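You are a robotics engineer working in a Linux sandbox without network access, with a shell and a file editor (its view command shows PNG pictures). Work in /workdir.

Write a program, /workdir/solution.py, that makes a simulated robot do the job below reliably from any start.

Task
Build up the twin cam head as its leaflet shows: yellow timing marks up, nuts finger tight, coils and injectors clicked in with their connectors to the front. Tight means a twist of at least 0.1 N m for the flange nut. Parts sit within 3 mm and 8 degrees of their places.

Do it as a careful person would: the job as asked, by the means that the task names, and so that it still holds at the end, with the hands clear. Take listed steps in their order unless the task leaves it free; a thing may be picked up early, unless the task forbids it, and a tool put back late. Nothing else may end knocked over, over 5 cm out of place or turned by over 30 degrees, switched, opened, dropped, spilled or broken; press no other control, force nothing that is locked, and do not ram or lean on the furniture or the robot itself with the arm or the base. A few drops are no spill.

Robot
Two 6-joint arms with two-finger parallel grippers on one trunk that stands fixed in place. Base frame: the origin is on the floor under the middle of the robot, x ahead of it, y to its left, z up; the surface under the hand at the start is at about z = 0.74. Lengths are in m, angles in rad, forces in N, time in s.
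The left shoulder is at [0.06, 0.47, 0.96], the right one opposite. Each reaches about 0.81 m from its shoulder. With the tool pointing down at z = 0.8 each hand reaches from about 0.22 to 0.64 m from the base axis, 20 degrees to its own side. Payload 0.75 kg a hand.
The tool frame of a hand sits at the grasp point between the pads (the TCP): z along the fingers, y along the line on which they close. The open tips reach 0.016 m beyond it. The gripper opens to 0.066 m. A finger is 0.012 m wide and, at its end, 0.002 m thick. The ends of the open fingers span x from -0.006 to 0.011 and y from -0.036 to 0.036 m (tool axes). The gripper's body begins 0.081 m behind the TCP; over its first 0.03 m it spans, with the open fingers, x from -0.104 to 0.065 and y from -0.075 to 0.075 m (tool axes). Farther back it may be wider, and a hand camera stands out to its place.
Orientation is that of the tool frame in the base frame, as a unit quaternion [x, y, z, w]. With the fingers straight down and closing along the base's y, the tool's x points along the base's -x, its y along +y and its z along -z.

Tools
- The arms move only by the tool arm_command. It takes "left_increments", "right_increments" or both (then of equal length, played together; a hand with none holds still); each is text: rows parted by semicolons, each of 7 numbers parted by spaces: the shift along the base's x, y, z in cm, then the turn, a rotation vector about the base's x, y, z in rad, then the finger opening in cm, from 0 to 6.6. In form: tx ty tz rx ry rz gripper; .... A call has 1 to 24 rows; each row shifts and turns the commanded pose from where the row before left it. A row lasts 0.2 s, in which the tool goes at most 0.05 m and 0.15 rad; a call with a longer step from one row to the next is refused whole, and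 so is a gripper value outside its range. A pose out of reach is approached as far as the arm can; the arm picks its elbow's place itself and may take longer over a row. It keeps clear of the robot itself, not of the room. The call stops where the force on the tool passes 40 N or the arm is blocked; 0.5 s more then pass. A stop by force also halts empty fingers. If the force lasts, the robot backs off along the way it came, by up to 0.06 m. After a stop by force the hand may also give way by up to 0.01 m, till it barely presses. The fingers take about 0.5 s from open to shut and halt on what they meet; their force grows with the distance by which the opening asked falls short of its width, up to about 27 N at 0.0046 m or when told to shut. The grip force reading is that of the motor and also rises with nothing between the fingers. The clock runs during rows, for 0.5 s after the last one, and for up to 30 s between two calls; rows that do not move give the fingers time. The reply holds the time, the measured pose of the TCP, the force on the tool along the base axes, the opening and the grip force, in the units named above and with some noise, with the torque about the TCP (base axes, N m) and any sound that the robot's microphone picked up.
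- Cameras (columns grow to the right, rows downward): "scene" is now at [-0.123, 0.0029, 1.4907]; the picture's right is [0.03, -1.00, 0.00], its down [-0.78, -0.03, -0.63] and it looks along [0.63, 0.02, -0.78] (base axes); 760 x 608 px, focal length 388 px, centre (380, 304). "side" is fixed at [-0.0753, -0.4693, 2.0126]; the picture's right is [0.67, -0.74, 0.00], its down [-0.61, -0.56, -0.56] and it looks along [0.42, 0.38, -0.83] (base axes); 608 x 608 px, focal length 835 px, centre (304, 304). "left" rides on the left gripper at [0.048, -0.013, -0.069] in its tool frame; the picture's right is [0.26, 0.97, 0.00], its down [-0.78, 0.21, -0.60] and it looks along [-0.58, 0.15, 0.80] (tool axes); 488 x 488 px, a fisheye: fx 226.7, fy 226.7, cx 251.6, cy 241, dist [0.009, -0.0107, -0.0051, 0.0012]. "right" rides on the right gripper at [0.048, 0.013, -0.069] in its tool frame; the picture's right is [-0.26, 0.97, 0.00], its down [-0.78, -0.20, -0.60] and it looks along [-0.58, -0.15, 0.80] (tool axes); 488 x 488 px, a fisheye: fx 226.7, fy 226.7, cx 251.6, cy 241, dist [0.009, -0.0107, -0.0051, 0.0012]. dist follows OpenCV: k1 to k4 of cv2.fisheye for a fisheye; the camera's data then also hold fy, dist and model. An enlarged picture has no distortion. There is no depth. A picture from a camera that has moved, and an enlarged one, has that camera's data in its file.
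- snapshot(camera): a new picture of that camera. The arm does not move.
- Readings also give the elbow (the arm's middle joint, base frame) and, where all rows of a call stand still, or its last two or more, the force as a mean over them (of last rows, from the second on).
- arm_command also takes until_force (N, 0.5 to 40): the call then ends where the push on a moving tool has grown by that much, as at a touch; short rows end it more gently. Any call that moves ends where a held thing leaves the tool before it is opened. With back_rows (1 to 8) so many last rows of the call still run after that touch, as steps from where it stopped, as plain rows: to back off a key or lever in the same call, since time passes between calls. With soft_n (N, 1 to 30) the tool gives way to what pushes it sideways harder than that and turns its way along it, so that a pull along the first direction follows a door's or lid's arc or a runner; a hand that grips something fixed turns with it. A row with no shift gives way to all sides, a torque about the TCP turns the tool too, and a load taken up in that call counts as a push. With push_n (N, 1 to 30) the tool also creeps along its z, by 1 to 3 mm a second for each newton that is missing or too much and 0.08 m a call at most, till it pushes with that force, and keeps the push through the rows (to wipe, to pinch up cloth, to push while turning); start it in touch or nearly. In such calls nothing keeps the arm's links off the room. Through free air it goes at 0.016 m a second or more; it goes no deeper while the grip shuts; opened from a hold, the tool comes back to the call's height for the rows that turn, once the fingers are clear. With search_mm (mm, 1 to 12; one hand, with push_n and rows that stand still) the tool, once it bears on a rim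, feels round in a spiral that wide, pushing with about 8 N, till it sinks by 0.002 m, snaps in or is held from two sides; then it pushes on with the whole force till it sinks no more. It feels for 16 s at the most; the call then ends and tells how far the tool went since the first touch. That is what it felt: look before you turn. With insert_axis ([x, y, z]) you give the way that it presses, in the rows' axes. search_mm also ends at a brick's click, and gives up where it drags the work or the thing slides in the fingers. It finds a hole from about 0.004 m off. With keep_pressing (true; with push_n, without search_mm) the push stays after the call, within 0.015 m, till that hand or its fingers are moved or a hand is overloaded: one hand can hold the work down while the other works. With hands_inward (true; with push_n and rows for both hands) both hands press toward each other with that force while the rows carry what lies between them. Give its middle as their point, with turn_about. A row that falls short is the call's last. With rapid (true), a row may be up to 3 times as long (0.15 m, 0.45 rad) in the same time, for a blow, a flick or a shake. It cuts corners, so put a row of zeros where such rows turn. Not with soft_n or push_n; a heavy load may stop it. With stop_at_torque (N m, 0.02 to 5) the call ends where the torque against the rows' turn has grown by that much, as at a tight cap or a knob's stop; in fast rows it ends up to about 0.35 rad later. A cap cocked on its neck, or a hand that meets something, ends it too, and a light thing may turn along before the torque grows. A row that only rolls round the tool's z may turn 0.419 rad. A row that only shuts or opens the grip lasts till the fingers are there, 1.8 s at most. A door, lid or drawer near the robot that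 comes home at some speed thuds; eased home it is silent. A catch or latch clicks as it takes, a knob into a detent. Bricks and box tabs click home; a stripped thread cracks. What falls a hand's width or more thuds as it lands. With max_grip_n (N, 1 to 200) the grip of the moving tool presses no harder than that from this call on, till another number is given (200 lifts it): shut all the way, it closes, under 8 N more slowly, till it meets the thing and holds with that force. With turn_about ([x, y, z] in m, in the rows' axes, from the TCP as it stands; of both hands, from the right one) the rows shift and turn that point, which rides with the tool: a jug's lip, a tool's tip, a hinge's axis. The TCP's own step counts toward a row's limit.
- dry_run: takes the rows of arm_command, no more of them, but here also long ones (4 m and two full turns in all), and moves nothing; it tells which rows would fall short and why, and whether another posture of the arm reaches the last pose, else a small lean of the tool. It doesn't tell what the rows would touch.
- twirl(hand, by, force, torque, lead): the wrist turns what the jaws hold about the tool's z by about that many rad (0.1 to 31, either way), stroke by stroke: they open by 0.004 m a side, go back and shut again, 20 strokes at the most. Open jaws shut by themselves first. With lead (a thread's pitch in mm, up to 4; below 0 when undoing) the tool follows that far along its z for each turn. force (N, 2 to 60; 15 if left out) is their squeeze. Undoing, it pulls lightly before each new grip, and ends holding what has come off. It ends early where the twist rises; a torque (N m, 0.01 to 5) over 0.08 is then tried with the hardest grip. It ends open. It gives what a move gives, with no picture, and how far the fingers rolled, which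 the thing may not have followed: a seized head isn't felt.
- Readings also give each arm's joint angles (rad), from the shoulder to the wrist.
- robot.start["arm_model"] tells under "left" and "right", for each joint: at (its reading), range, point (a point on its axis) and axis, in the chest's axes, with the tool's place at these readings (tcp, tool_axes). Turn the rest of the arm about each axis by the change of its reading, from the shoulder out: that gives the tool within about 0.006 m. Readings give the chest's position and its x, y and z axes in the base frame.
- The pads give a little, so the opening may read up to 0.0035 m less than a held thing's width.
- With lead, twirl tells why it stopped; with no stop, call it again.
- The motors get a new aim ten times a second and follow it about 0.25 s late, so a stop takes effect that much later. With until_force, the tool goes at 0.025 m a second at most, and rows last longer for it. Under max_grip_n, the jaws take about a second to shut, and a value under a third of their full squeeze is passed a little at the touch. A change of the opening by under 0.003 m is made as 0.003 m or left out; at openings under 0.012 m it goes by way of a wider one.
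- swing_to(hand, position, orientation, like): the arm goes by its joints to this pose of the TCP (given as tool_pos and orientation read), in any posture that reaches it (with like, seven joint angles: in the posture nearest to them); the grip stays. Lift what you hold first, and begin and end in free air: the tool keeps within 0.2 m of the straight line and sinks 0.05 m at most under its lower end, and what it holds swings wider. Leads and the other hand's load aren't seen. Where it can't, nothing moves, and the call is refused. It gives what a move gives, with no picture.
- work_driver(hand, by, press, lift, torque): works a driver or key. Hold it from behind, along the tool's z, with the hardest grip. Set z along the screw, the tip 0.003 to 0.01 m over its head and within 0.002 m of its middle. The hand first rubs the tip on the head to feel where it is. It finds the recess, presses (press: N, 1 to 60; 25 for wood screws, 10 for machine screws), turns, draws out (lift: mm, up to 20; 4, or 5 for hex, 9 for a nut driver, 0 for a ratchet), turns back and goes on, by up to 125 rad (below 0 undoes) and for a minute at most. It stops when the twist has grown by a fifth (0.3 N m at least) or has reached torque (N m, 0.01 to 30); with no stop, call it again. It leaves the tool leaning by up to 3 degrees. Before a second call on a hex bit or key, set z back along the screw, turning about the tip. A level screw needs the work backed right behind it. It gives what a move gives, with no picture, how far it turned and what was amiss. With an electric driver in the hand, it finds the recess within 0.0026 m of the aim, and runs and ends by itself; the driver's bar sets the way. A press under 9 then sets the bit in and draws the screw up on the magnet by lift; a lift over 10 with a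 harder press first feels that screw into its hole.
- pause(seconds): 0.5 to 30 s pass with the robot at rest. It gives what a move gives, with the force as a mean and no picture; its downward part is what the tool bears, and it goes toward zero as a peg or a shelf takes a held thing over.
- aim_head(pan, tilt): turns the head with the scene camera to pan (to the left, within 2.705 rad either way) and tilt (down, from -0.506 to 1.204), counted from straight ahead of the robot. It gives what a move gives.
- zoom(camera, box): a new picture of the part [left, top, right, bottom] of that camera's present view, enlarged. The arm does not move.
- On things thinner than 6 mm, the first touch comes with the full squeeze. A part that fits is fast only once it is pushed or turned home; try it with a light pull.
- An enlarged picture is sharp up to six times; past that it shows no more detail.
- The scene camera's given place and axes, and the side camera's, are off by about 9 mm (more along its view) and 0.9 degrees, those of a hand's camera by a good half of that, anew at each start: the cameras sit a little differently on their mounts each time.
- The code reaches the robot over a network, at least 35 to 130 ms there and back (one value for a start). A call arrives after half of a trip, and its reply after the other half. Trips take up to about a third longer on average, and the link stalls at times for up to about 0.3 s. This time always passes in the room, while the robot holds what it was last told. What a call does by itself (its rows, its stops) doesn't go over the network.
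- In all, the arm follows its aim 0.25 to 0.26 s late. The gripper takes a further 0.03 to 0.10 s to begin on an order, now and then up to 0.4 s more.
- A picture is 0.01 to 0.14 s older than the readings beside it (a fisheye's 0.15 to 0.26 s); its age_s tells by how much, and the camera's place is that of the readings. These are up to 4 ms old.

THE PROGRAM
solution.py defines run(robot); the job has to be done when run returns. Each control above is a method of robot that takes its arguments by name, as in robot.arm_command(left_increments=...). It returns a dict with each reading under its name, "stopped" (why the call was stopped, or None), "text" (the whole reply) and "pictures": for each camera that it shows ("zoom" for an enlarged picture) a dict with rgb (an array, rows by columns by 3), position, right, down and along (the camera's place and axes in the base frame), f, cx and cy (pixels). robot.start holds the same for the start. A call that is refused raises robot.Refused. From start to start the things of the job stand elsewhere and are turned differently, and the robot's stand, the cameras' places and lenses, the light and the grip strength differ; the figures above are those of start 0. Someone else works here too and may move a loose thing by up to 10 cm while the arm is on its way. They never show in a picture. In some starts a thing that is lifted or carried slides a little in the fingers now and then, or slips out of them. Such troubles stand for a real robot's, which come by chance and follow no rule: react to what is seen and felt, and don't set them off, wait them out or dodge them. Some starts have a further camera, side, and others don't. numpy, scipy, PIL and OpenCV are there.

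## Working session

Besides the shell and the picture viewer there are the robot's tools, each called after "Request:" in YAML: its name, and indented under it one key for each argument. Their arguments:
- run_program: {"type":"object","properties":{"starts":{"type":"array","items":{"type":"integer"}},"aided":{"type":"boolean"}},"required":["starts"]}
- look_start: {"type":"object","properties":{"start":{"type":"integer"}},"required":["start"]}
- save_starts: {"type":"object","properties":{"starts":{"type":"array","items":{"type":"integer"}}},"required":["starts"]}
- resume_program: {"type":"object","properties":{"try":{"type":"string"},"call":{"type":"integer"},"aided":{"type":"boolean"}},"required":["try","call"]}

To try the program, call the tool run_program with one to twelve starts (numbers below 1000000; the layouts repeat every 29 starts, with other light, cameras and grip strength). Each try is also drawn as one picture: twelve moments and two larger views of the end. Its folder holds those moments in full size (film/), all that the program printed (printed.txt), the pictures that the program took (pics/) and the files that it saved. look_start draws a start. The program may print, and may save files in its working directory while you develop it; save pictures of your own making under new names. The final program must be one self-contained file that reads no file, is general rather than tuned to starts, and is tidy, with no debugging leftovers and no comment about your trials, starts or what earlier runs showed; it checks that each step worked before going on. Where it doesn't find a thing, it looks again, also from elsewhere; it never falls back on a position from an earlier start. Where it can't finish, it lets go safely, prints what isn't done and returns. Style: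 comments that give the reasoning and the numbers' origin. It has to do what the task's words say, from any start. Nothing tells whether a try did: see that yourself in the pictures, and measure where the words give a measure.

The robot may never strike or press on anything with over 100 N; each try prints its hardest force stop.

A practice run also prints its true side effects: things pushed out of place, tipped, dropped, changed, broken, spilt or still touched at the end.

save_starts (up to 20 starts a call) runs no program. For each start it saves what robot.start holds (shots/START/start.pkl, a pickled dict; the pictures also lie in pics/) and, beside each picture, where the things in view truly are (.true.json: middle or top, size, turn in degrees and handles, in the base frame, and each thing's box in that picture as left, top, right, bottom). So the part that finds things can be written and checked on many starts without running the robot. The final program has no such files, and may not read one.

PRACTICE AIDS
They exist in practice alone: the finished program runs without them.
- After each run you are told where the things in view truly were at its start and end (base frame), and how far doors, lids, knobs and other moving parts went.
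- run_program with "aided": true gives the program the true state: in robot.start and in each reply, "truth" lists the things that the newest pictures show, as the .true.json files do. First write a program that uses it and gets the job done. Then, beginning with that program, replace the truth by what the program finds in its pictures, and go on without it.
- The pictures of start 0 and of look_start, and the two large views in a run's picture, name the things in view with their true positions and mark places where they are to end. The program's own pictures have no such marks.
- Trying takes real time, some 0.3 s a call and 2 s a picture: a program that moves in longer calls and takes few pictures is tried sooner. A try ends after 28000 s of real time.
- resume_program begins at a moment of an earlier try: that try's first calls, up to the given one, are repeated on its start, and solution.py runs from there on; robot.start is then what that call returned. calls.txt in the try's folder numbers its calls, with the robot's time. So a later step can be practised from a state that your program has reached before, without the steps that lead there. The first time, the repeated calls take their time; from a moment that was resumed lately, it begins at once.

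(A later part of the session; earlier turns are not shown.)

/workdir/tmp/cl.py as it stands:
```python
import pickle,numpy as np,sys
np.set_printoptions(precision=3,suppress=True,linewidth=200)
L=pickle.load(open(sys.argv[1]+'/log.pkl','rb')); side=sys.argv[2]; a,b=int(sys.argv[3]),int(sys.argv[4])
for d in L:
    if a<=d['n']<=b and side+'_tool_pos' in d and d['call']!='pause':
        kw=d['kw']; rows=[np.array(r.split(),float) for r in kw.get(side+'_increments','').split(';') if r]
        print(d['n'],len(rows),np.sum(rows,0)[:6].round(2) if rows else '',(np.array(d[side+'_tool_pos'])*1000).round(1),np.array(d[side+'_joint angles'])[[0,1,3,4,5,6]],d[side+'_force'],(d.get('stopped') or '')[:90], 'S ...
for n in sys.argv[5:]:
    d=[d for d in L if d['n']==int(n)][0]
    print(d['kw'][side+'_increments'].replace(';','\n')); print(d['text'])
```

```bash
cd /workdir && python3 tmp/cl.py runs/078_start83 left 444 456; sed -n 352,372p runs/078_start83/log.txt | grep -v -E "guess|sighted" | cut -c1-170; sed -n 384,400p runs/078_start83/log.txt | grep -v -E "guess|sighted" | cut -c1-170; grep "found " runs/078_start83/log.txt | grep -v sighted| head -6; grep -h -A3 "grip 20" runs/07[68]*/log.txt | grep lifted | cut -c1-80
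```

```text
444 6 [ 0.88  0.97 -1.57 -0.01  0.02  0.01] [270.5  22.6 781.4] [ 1.328  0.887  1.218 -0.525  1.326  0.857] [-0.1, -1.2, 2.9]  
445 4 [ 0.39  0.35 -0.68  0.    0.    0.  ] [273.3  26.8 774.5] [ 1.319  0.892  1.236 -0.527  1.304  0.862] [0.8, -0.7, 3.1]  
446 3 [ 0.15  0.1  -0.26  0.    0.    0.  ] [274.4  27.3 771.6] [ 1.318  0.897  1.236 -0.527  1.299  0.864] [-0.4, 0.1, 1.6]  
447 3 [ 0.21 -0.26  0.1   0.    0.    0.  ] [276.3  28.  769.5] [ 1.314  0.906  1.229 -0.527  1.304  0.864] [-2.6, 8.4, 2.0]  
448 3 [0. 0. 0. 0. 0. 0.] [276.5  28.2 769.6] [ 1.314  0.906  1.229 -0.529  1.306  0.862] [-3.5, 8.3, 2.5]  
449 3 [ 0.08 -0.33  1.29 -0.01 -0.02 -0.  ] [277.   28.7 769.9] [ 1.312  0.908  1.223 -0.527  1.311  0.862] [0.8, -2.5, -7.4]  
450 7 [-0.03  0.22  3.29 -0.    0.    0.  ] [281.2  34.  780.8] [ 1.304  0.888  1.227 -0.527  1.342  0.857] [7.0, -19.0, -22.6]  
451 24 [12.51  3.84 13.71  0.05 -0.03 -0.26] [286.   44.6 795. ] [ 1.286  0.873  1.211 -0.515  1.417  0.831] [1.1, -1.4, -4.4] stopped in row 7 (left hand): the force on the tool passed its limit at 40 N (the readings 
452 24 [14.38  3.37 13.45  0.04 -0.02 -0.36] [287.8  51.3 801.7] [ 1.274  0.866  1.206 -0.503  1.456  0.827] [0.3, 3.7, -4.6] stopped in row 6 (left hand): the force on the tool passed its limit at 40 N (the readings 
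453 7 [ 0.06 -0.21  3.1  -0.02 -0.    0.  ] [287.7  52.6 804.3] [ 1.271  0.86   1.204 -0.496  1.468  0.831] [6.3, -13.2, -22.3]  
454 5 [-0.07  0.04 -0.73  0.    0.    0.01] [287.8  52.8 804.4] [ 1.271  0.86   1.204 -0.496  1.468  0.833] [4.0, -7.6, -18.3]  
455 24 [ 7.63 26.89 -4.11  0.08  0.02 -0.85] [358.7 316.3 785.8] [ 0.737  0.291  2.456 -1.529  0.45   0.689] [3.5, -4.3, -9.8]  
456 5 [ 0.73  2.56 -0.23  0.01  0.   -0.08] [365.6 340.8 783.9] [ 0.62   0.274  2.51  -1.791  0.38   0.775] [3.9, -4.4, -10.0]  
  [v036]  look camshaft marks None part 0.67 0.67 [ 0.29 -0.16 -0.19  2.56  2.82  0.66] hand [0. 0. 0. 0. 0. 0.]
   lower [18.74 -3.83  4.47  2.02 -1.82 -1.3 ] -1.8
   lower [14.36 -0.45  1.53  2.67 -2.15 -1.72] 4.6
   lower [14.4   0.36  1.6   2.95 -2.23 -1.66] 9.4
   seam [836.  279.7] [ 76.  279.7] 1049.8 1049.8 [760 608]
   changed camshaft [294.4   40.36 767.28] 0.60
  [v037]  spot camshaft 0.15 [-4.71  1.9  -0.17  4.89 -4.32 -2.77]
   changed bridge [390.11 -22.61 749.  ] 0.50
  [v038]  spot bridge 0.82 [ 0.74 -0.56 -0.07 -0.01  0.06  0.42]
   changed nut [ 433.3  -195.94  746.5 ] 0.20
   changed nut [ 492.67 -195.93  746.5 ] 0.11
== checkpoint case430 call 430
   [site438]   trials 0.71 0.03 0.00 0.00 0.00 0.00 0.00 0.00
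  [v039]   site [319.18  10.23 754.  ] 35 -> 0.72 [286.52  32.13 767.36] lean 4
  FOUND camshaft 0.72 True [286.52  32.13 767.36] z [-0.06  0.04  1.  ] 
 grasp camshaft left merit 0.50 tool [ 0.53  0.   -0.85] [ 3.71  2.   -5.94]
 grasp camshaft left merit 0.54 tool [ 0.47  0.   -0.88] [ 3.29  2.   -6.18]
===== fit_camshaft [ 45.   0. 110.] attempt 2 t 820.0 call 452
 put down camshaft 5 [390.   338.36 759.93] lean 4 tool [ 0.53  0.07 -0.84]
  [v041]  look camshaft marks 0.76 part 0.80 0.80 [ 2.47  1.   -3.93 -6.82 11.76 -5.51] hand [ 0.04 -0.06 -0.04  0.03 -0.    0.02]
   lower [-3.44  7.87  7.8   0.73 -0.55 -0.19] -2.0
   lower [-2.84  8.39  4.68  0.45 -0.83 -0.17] -1.8
   lower [-2.59  8.37  2.57  0.53 -0.66  0.14] -2.1
   lower [-2.71  9.05  0.59  0.78 -0.57  0.21] -0.7
   lower [-1.65  8.33  0.07  0.65 -1.03 -0.03] 1.5
   seam [836.  279.7] [ 76.  279.7] 1049.8 1049.8 [760 608]
   changed camshaft [388.35 348.33 767.28] 0.73
  [v042]  spot camshaft 0.88 [-0.47  0.49 -0.08  0.04  0.57 -0.27]
   changed bridge [390.86 -23.17 748.93] 0.11
   changed nut [ 492.67 -195.93  746.5 ] 0.11
 grasp camshaft left merit 0.90 tool [ 0.64  0.   -0.77] [ 4.5   2.   -5.36]
found bridge [ 558.78 -132.57  740.     -0.     -0.    -87.79]
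found bridge [382.08 -12.82 740.    -0.     0.    59.61]
found nut [ 551.07 -268.71  740.     -0.      0.    -14.06]
found nut [ 468.24 -130.46  740.     -0.      0.    -15.  ]
found nut [ 427.75 -185.51  740.     -0.      0.     15.49]
found nut [ 487.11 -184.64  740.     -0.      0.     24.57]
  lifted [ 0.18 -0.55 24.14 -0.05  7.82  0.15] [-6.5 -2.8 -7.7] t 818.5 call 496
  lifted [ 0.93 -1.33 26.7   0.02 -0.2  -0.33] [  2.5  -9.4 -12.2] t 869.1 call 
  lifted [ 2.33 -4.48 37.7   1.12  2.56  1.21] [-10.8  13.5  -4.7] t 950.9 call 
  lifted [ 0.5  -0.04 26.21 -0.6  -0.78 -0.35] [  0.7  -1.2 -12. ] t 1043.1 call
  lifted [ 1.01  0.12 24.56 -0.42 -0.71  0.72] [  4.   -4.  -11.8] t 1086.6 call
  lifted [ 1.17  0.96 27.43 -0.54  6.03  0.23] [-11.2  -5.5  -6.5] t 1143.0 call
  lifted [ 1.02  2.01 22.98  0.88  0.02 -0.26] [  3.9  -8.1 -12.6] t 1199.3 call
  lifted [ 2.33  1.08 36.5  -0.47  2.    0.24] [-15.3  -6.6  -6.1] t 537.9 call 
  lifted [ 1.77  0.38 24.66 -0.01 -0.12  1.14] [  0.5  -0.8 -12.5] t 592.7 call 
  lifted [ 2.66  2.26 33.81 -0.24  3.02  0.09] [-16.1  -6.2  -5.4] t 650.8 call 
  lifted [-1.79  1.47 22.87  1.92  3.19 -0.15] [-3.8  5.5 -8.7] t 754.3 call 419
  lifted [-1.24  2.13 24.99  0.4  -0.13  0.49] [ 4.8 -3.  -9.4] t 800.7 call 446
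  lifted [ 0.71  0.6  22.57 -0.34  2.26  0.49] [-8.6 -4.  -7.9] t 531.8 call 300
  lifted [ 0.92 -1.97 25.48  0.39  0.24  0.28] [  0.8   0.4 -10.8] t 592.3 call 
  lifted [-0.02  1.   24.43 -0.29 -0.26  0.3 ] [  3.6  -3.1 -11.8] t 636.0 call 
  lifted [ 1.41  2.61 25.89  0.84  2.21 -0.18] [-5.  -1.2 -8.2] t 694.4 call 386
  lifted [ 0.07  0.25 22.99 -0.57 -0.16  0.18] [  0.5  -0.9 -12. ] t 784.0 call 
  lifted [-3.66  0.49 13.48 -0.46  1.49  0.11] [  6.    3.7 -10.7] t 629.1 call 
  lifted [ 1.01 -0.74 26.61  0.69  0.16 -0.07] [  0.4   0.1 -10.3] t 689.6 call 
  lifted [ 3.91 -0.69 25.68 -0.49 -1.25  0.02] [  4.5  -4.3 -11. ] t 732.2 call 
  lifted [ 0.89  0.21 26.27 -0.75  2.87  0.28] [-9.9 -4.8 -6.7] t 786.0 call 479
  lifted [ 1.57 -2.36 25.18 -0.8  -0.87  0.17] [  0.6  -2.4 -12. ] t 861.5 call 
  lifted [-0.89 -0.19 21.54  0.2  12.27  0.05] [-6.9 -3.5 -8.1] t 593.0 call 342
  lifted [ 2.52 -1.26 25.72  0.18 -0.63 -0.65] [  3.4 -11.  -12.1] t 644.2 call 
  lifted [-1.65 -1.18 19.8  -0.41  4.93  0.03] [-5.4 -2.8 -8.1] t 702.7 call 402
  lifted [ 0.3  -0.1  25.55 -0.16 -0.25 -0.11] [  2.6  -9.9 -12.6] t 762.7 call 
  lifted [ 0.51  0.2  25.32  0.41  9.29 -0.03] [-8.4 -4.4 -7.5] t 543.1 call 314
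  lifted [ 0.75  0.73 26.55 -0.31 -0.37 -0.24] [  5.1  -9.8 -12.9] t 597.3 call 
  lifted [ 2.24  0.69 29.39 -0.51  3.89 -0.05] [-13.7  -7.1  -5.4] t 652.5 call 
  lifted [-0.3   0.78 25.45  0.05 -0.44 -0.13] [  5.6  -9.8 -12.5] t 713.5 call 
  lifted [-1.95  0.51 19.81 -0.43  1.36 -0.3 ] [-1.6 -0.8 -9.8] t 547.0 call 311
  lifted [ 0.49 -2.35 27.27 -0.52  0.08  0.25] [  2.   -1.3 -12.6] t 604.2 call 
  lifted [ 0.19  0.02 25.89  0.13  0.15 -0.07] [  4.7  -4.2 -11.5] t 645.8 call 
  lifted [-0.01  1.59 23.8   0.36  2.76 -0.29] [-10.1  -3.6  -7.5] t 707.9 call 
  lifted [ 0.35 -0.49 24.45  2.68  7.98  0.67] [-5.   8.7 -7.3] t 804.1 call 446
  lifted [ 1.21  0.94 32.5   0.68  8.25 -0.09] [-6.2 -2.7 -5.7] t 522.7 call 314
  lifted [-0.4   2.68 24.61  0.47  0.01  0.23] [  3.5  -8.9 -12.4] t 572.1 call 
  lifted [ 1.1   2.31 34.53  0.65  6.44  0.6 ] [-13.2  -7.4  -4.7] t 643.6 call 
  lifted [ 0.25  1.77 23.53  0.88  0.38 -0.48] [  3.8 -10.8 -12.3] t 698.9 call 
  lifted [ 0.47  1.2  28.23 -0.45  7.95 -0.08] [-8.9 -4.7 -6.6] t 551.3 call 324
  lifted [ 1.01 -0.12 24.76 -0.09 -0.25  0.35] [  3.4 -10.9 -12.5] t 601.7 call 
  lifted [ 2.29  1.88 31.5   0.23  3.8  -0.13] [-14.2  -5.4  -5.1] t 688.2 call 
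  lifted [ 1.57  1.84 22.95 -0.04 -0.39 -0.06] [  2.   -8.9 -13. ] t 745.1 call 
  lifted [ 3.14  3.06 34.85  0.37  1.15 -0.02] [-15.3  -5.5  -5.6] t 591.4 call 
  lifted [ 0.14  3.36 24.05  1.64  0.17  0.76] [  1.2  -2.7 -11.7] t 644.8 call 
  lifted [ 4.41  3.77 36.32  0.55  0.9   0.06] [-20.2  -7.6  -5.9] t 700.0 call 
  lifted [ 0.95 -0.61 25.64 -0.18 -0.15 -0.07] [ -0.4  -0.3 -11.9] t 783.0 call 
  lifted [ 3.06  1.62 34.61  0.29  2.21 -0.28] [-14.   -5.4  -6.3] t 2181.9 call
  lifted [ 0.63 -2.58 26.11 -0.62 -0.3  -0.03] [  0.2  -1.  -11.3] t 2239.7 call
  lifted [ 0.86  3.94 27.69 -0.07 -0.95  0.99] [  4.1  -3.1 -12.1] t 2284.2 call
  lifted [ 1.49  0.11 33.5   0.13  1.47 -0.02] [-15.4  -5.   -6.3] t 2365.7 call
  lifted [ 1.36 -1.34 25.79  0.54 -0.32  0.18] [  1.1  -1.  -11.9] t 2448.5 call
  lifted [ 1.22 -0.17 26.96 -0.59  6.68 -0.14] [-7.5 -4.2 -6.7] t 525.2 call 298
  lifted [ 0.75 -1.1  24.76 -0.88 -0.56 -0.09] [  3.7 -10.2 -12.1] t 577.7 call 
  lifted [ 2.77  1.42 31.2  -0.03  3.93 -0.24] [-11.4  -6.1  -5.4] t 635.8 call 
  lifted [ 2.47 -1.1  26.04 -0.04 -0.52  0.24] [  3.3 -11.4 -12.5] t 694.8 call 
  lifted [ 1.22  1.3  29.52  0.57  7.46 -0.31] [-8.2 -4.3 -6.7] t 520.3 call 304
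  lifted [ 2.32  1.18 26.3   0.96 -0.83  0.08] [  2.6  -9.6 -12.1] t 571.2 call 
  lifted [ 3.93  3.15 37.01  0.45  4.07 -0.22] [-17.1  -9.   -3.9] t 626.0 call 
  lifted [ 0.28  0.08 25.44 -0.05 -0.09  0.1 ] [  2.6  -9.1 -12.1] t 683.3 call 
  lifted [-0.44 -0.44 25.5  -0.57  7.67 -0.21] [-6.9 -4.2 -7.5] t 507.6 call 303
  lifted [-0.33  0.12 24.74  0.19  0.35 -0.16] [  2.9  -6.8 -12.1] t 563.0 call 
  lifted [ 0.53  1.39 24.69 -0.43  3.12 -0.15] [-0.1  0.  -8.5] t 616.3 call 364
  lifted [ 0.52 -0.22 24.29  0.45  0.45 -0.35] [  2.4  -9.7 -12.2] t 672.7 call 
  lifted [ 1.17  0.97 26.31  0.18  7.91  0.29] [-5.6 -3.3 -7.6] t 564.0 call 341
  lifted [ 1.16 -0.72 26.91  0.04 -0.37  0.31] [  3.  -10.4 -12.6] t 614.6 call 
  lifted [-2.01 -0.51 24.    0.49 24.65  1.77] [ -0.6  -0.7 -12. ] t 672.1 call 
  lifted [ 0.04 -0.97 23.88 -0.51 -0.39  0.33] [  0.8  -0.9 -12.5] t 747.6 call 
  lifted [ 1.05 -0.02 26.48 -0.69 -0.91  0.66] [  4.   -4.6 -12.8] t 788.7 call 
  lifted [-0.18 -1.15 20.83 -0.25  4.77 -0.12] [-7.  -3.5 -7.5] t 843.1 call 486
  lifted [ 2.09  1.61 25.21 -0.48 -0.5  -0.3 ] [  2.8  -9.7 -13.4] t 899.3 call 
  lifted [ 0.96  1.08 32.95  0.6   1.15  0.11] [-12.8  -4.9  -6.5] t 571.8 call 
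  lifted [ 0.51  0.9  23.78  0.7   0.35 -0.23] [  1.3  -0.2 -11.8] t 628.9 call 
  lifted [-2.88  2.48 24.93 -0.41  0.59  0.93] [  2.6  -1.9 -11.6] t 674.6 call 
  lifted [-1.14  0.94 23.7  -0.16  2.03 -0.48] [-8.8 -3.3 -8.8] t 732.0 call 400
  lifted [ 1.55 -0.1  26.79  0.12 -0.41  0.03] [  0.4  -0.7 -12.4] t 819.7 call 
  lifted [-2.38 -1.15 16.59 -0.04  1.55 -0.14] [-2.4  0.3 -7.6] t 1290.8 call 78
  lifted [ 0.41 -0.1  24.74 -0.28 -0.74  0.08] [  4.7   4.8 -13.7] t 1466.6 call
  lifted [-4.11  5.25 26.91  2.09  1.51 -0.04] [  0.4  -0.4 -11.5] t 1575.8 call
  lifted [ 1.8  -1.1  24.9   0.45 -0.08  0.66] [ -1.1   0.8 -11.3] t 1642.7 call
  lifted [-1.89  0.24 23.56 -0.05  3.46  0.16] [-7.2 -2.5 -7.4] t 1698.8 call 10
  lifted [-0.02 -1.62 26.1  -0.19 -0.15  0.69] [ -0.3  -0.3 -12.7] t 1778.7 call
  lifted [-0.8  -1.19 20.82 -0.36  2.63  0.98] [-7.2 -2.2 -9.4] t 554.7 call 319
  lifted [ 0.85 -1.76 25.35  0.86  0.35  0.27] [  0.2  -1.1 -11.6] t 618.4 call 
  lifted [ 0.34  1.33 25.99 -0.31 -0.55  0.79] [  4.9  -4.4 -11.6] t 664.5 call 
  lifted [ 1.17  1.97 25.43  0.01  2.97 -0.02] [-11.2  -4.   -7.1] t 721.7 call 
  lifted [ 4.81  5.72 11.2   1.33  0.04  1.73] [  7.  -19.  -22.6] t 813.8 call 
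  lifted [ 0.81 -0.15 24.6   0.32 -0.5   0.25] [ 5.5 -4.3 -9. ] t 872.6 call 481
  lifted [-0.08 -0.9  24.56 -0.07  0.31 -0.69] [  2.7  -3.6 -11.8] t 911.7 call 
```

```bash
cd /workdir && df -h . | tail -1 && wc -l src/*.py && ls runs | tail -12 && cat mk.sh && cat fin.py
```

```text
/dev/vda        252G   35G   47G  43% /
   102 src/a_geom.py
   375 src/b_vision.py
   199 src/c_shapes.py
    58 src/d_kin.py
   427 src/e_arm.py
    66 src/f_look.py
   109 src/g_plan.py
   124 src/g_survey.py
    87 src/g_tumble.py
   222 src/h_parts.py
   489 src/i_cell.py
   340 src/j_job.py
    18 src/z_run.py
  2616 total
076_start57
076_start76
077_start25
078_start105
078_start44
078_start46
078_start48
078_start49
078_start50
078_start53
078_start55
078_start83
#!/bin/bash
# mk.sh exp/eN.py : sources up to y_, the experiment and the logging wrapper
cd /workdir; cat src/[a-y]_*.py "$@" logwrap.py > solution.py; python3 -m py_compile solution.py
"""Build the final solution.py from src/, without the development calls."""
import ast,glob,re,sys
s=''.join(open(f).read() for f in sorted(glob.glob('/workdir/src/*.py')))
s=''.join(l for l in s.splitlines(True) if '# DEV' not in l).replace('report(f"','print(f"')
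def dev(n): return isinstance(n,ast.Expr) and isinstance(n.value,ast.Call) and getattr(n.value.func,'id','') in('log','note','show')
drop=set()
for n in ast.walk(ast.parse(s)):
    if dev(n) or (isinstance(n,ast.If) and not n.orelse and all(map(dev,n.body))): drop|=set(range(n.lineno,n.end_lineno+1))
s=''.join(l for k,l in enumerate(s.splitlines(True),1) if k not in drop)
for a,b in [("q = self.scene.level(","self.scene.level("),("                before = arm.hand.T\n                fit = sight","                fit = sight"),
            ("obstacles, believed, hand = arm.fingers + self.others(), part.T, arm.hand.T","obstacles, believed = arm.fingers + self.others(), part.T"),
            ('        self.force = np.array(reply[side + "_force"], float)\n','')]:
    assert s.count(a)==1,a; s=s.replace(a,b)
open(sys.argv[1] if sys.argv[1:] else '/workdir/solution.py','w').write(s)
# checks
t=ast.parse(s); import builtins,collections
loads=collections.Counter(n.id for n in ast.walk(t) if isinstance(n,ast.Name) and isinstance(n.ctx,ast.Load))
attrs=collections.Counter(n.attr for n in ast.walk(t) if isinstance(n,ast.Attribute) and isinstance(n.ctx,ast.Load))
stores={n.id for n in ast.walk(t) if isinstance(n,ast.Name) and not isinstance(n.ctx,ast.Load)}|{n.name for n in ast.walk(t) if isinstance(n,(ast.FunctionDef,ast.ClassDef,ast.ExceptHandler))}|{n.arg for n in ast.walk(t) if isinstance(n,ast.arg)}|{(n.asname or n.name) for n in ast.walk(t) if isinstance(n,ast.alias)}
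print('undefined',[k for k in loads if k not in stores and not hasattr(builtins,k)])
print('never read',[k for k in stores if k and not loads[k] and not attrs[k] and k not in('_','run','__init__')])
print('attr never read',{n.attr for n in ast.walk(t) if isinstance(n,ast.Attribute) and not attrs[n.attr]})
for f in ast.walk(t):
    if isinstance(f,ast.FunctionDef):
        L={n.id for n in ast.walk(f) if isinstance(n,ast.Name) and isinstance(n.ctx,ast.Load)}
        S={n.id for n in ast.walk(f) if isinstance(n,ast.Name) and isinstance(n.ctx,ast.Store)}|{a.arg for a in f.args.args}
        if S-L-{'_','self'}: print(' unused in',f.name,S-L-{'_','self'})
print(len(s.splitlines()),'lines; longest',max(map(len,s.splitlines())),'over 130:',sum(len(l)>130 for l in s.splitlines()),'over 120:',sum(len(l)>120 for l in s.splitlines()))
```

```bash
cd /workdir && cat src/f_look.py
```

```text
# ---------------------------------------------------------------- looking with a hand's camera

def find_camera_mount(arm):
    """Find the hand's camera from how it sees its own fingers at three openings, and tell whether that worked."""
    shots, given = [], arm.camera.T
    for opening in (66, 40, 20):
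        arm.grip(opening)
        picture = arm.robot.zoom(camera=arm.side, box=[130, 130, 370, 370])["pictures"]["zoom"]
        shots.append((View(picture, arm.camera), [Body("finger", f.T, f.shape, arm.hand) for f in arm.fingers]))
    # The given place of the camera lies some 5 mm too near the fingertips, and up to 10 mm off that.
    steps = [shift(*s) for s in itertools.product(np.arange(-12, 12.1, 1.5), np.arange(-12, 12.1, 1.5), range(-8, 19, 2))]
    motions = arm.hand.T @ np.array(steps) @ inv(arm.hand.T)
    best = steps[np.argmax(sum(sweep(view, fingers, motions, 4) for view, fingers in shots))]
    arm.camera.T = inv(best) @ given
    fit = Fit(dict(shots), None, {arm.camera: [3, 3, 3] + [0.5 * DEG] * 3}, doubts=(10, 8, 6, 4, 3, 2, 1.5, 1, 1))
    log('mount %.2f' % fit.quality())
    if fit.quality() < 0.7:
        arm.camera.T = given
    return fit.quality() >= 0.7


def sight(arm, marks, view):
    """Find the hand from its camera's view of things whose places are known."""
    believed, doubt = arm.hand.T, arm.calibration.doubt(arm.q)
    obstacles = arm.fingers + [arm.held] * bool(arm.held)
    expected = Fit([view], marks, {}, obstacles, (1,)).votes()[1]
    if expected < 60:       # too little of them is in view
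        return None
    spread = np.sqrt(np.trace(doubt[:3, :3]))
    for k, widen in enumerate((1, 3) if spread < 10 else (1, 0.5, 0.7, 1.5, 0.3)):
        arm.hand.T = believed
        if spread * widen > 1.8:
            cast_about([view], marks, arm.hand, doubt * widen ** 2, obstacles, tries=3000 + k)
        fit = Fit([view], marks, {arm.hand: doubt * (3 * widen) ** 2}, obstacles, (5, 4, 3, 2, 1.5, 1, 1), {arm.hand: believed})
        # A few far edges would match almost anywhere: the less likely the pose, the more of them must speak for it.
        (found, shown), miss = fit.votes(), to_six(inv(believed) @ arm.hand.T)
        surprise = miss @ np.linalg.solve(doubt + fit.covariance[arm.hand], miss)
        if fit.quality() > 0.55 and shown > 0.6 * expected: log('   sighted', arm.side, k, '%.2f found %.0f surprise %.0f' % (fit.quality(), found, surprise), six(miss), 'REFUSED' * bool(surprise >= 0.3 * found))
        if fit.quality() > 0.55 and shown > 0.6 * expected and surprise < 0.3 * found:
            return fit
    arm.hand.T = believed
    return None


def likeliest(view, part, doubts, obstacles):
    """Fit a part to a hand's picture.  Where it shows poorly, other guesses get their chance: a wider
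    search, other turns of a hexagon, other distances of a held part.  Returns the winning guess and its doubts."""
    guesses, spreads = [(part.T, doubts), (part.T, 9 * doubts)], np.sqrt(np.diag(doubts))
    if spreads[5] > 0.2:
        guesses[1:] = [(part.T @ turn(angle * DEG * Z), doubts) for angle in (-20, 20)]
    if part.parent and spreads[2] > 0.5:
        ray, slid = unit(apply(part.T, part.middle) - view.camera.T[:3, 3]), as_covariance(np.maximum(spreads, part.slid))
        guesses += [(shift(*ray * far) @ part.T, slid) for far in (0, -3, 3, -6, 6)]
    best = (-1.0,)
    for k, (T, spread) in enumerate(guesses):
        part.T = T
        cast_about([view], [part], part, spread, obstacles, blurs=(6, 4, 2), tries=1200)
        quality = Fit([view], [part], {part: spread}, obstacles, (4, 3, 2, 1.5, 1), {part: T}).quality()
        log('   guess', k, '%.2f' % quality)
        best = max(best, (quality - 0.06 * (k > 0), part.T, T, spread), key=lambda b: b[0])
        if quality > 0.7:
            break
    part.T = best[1]
    return best[2:]
```

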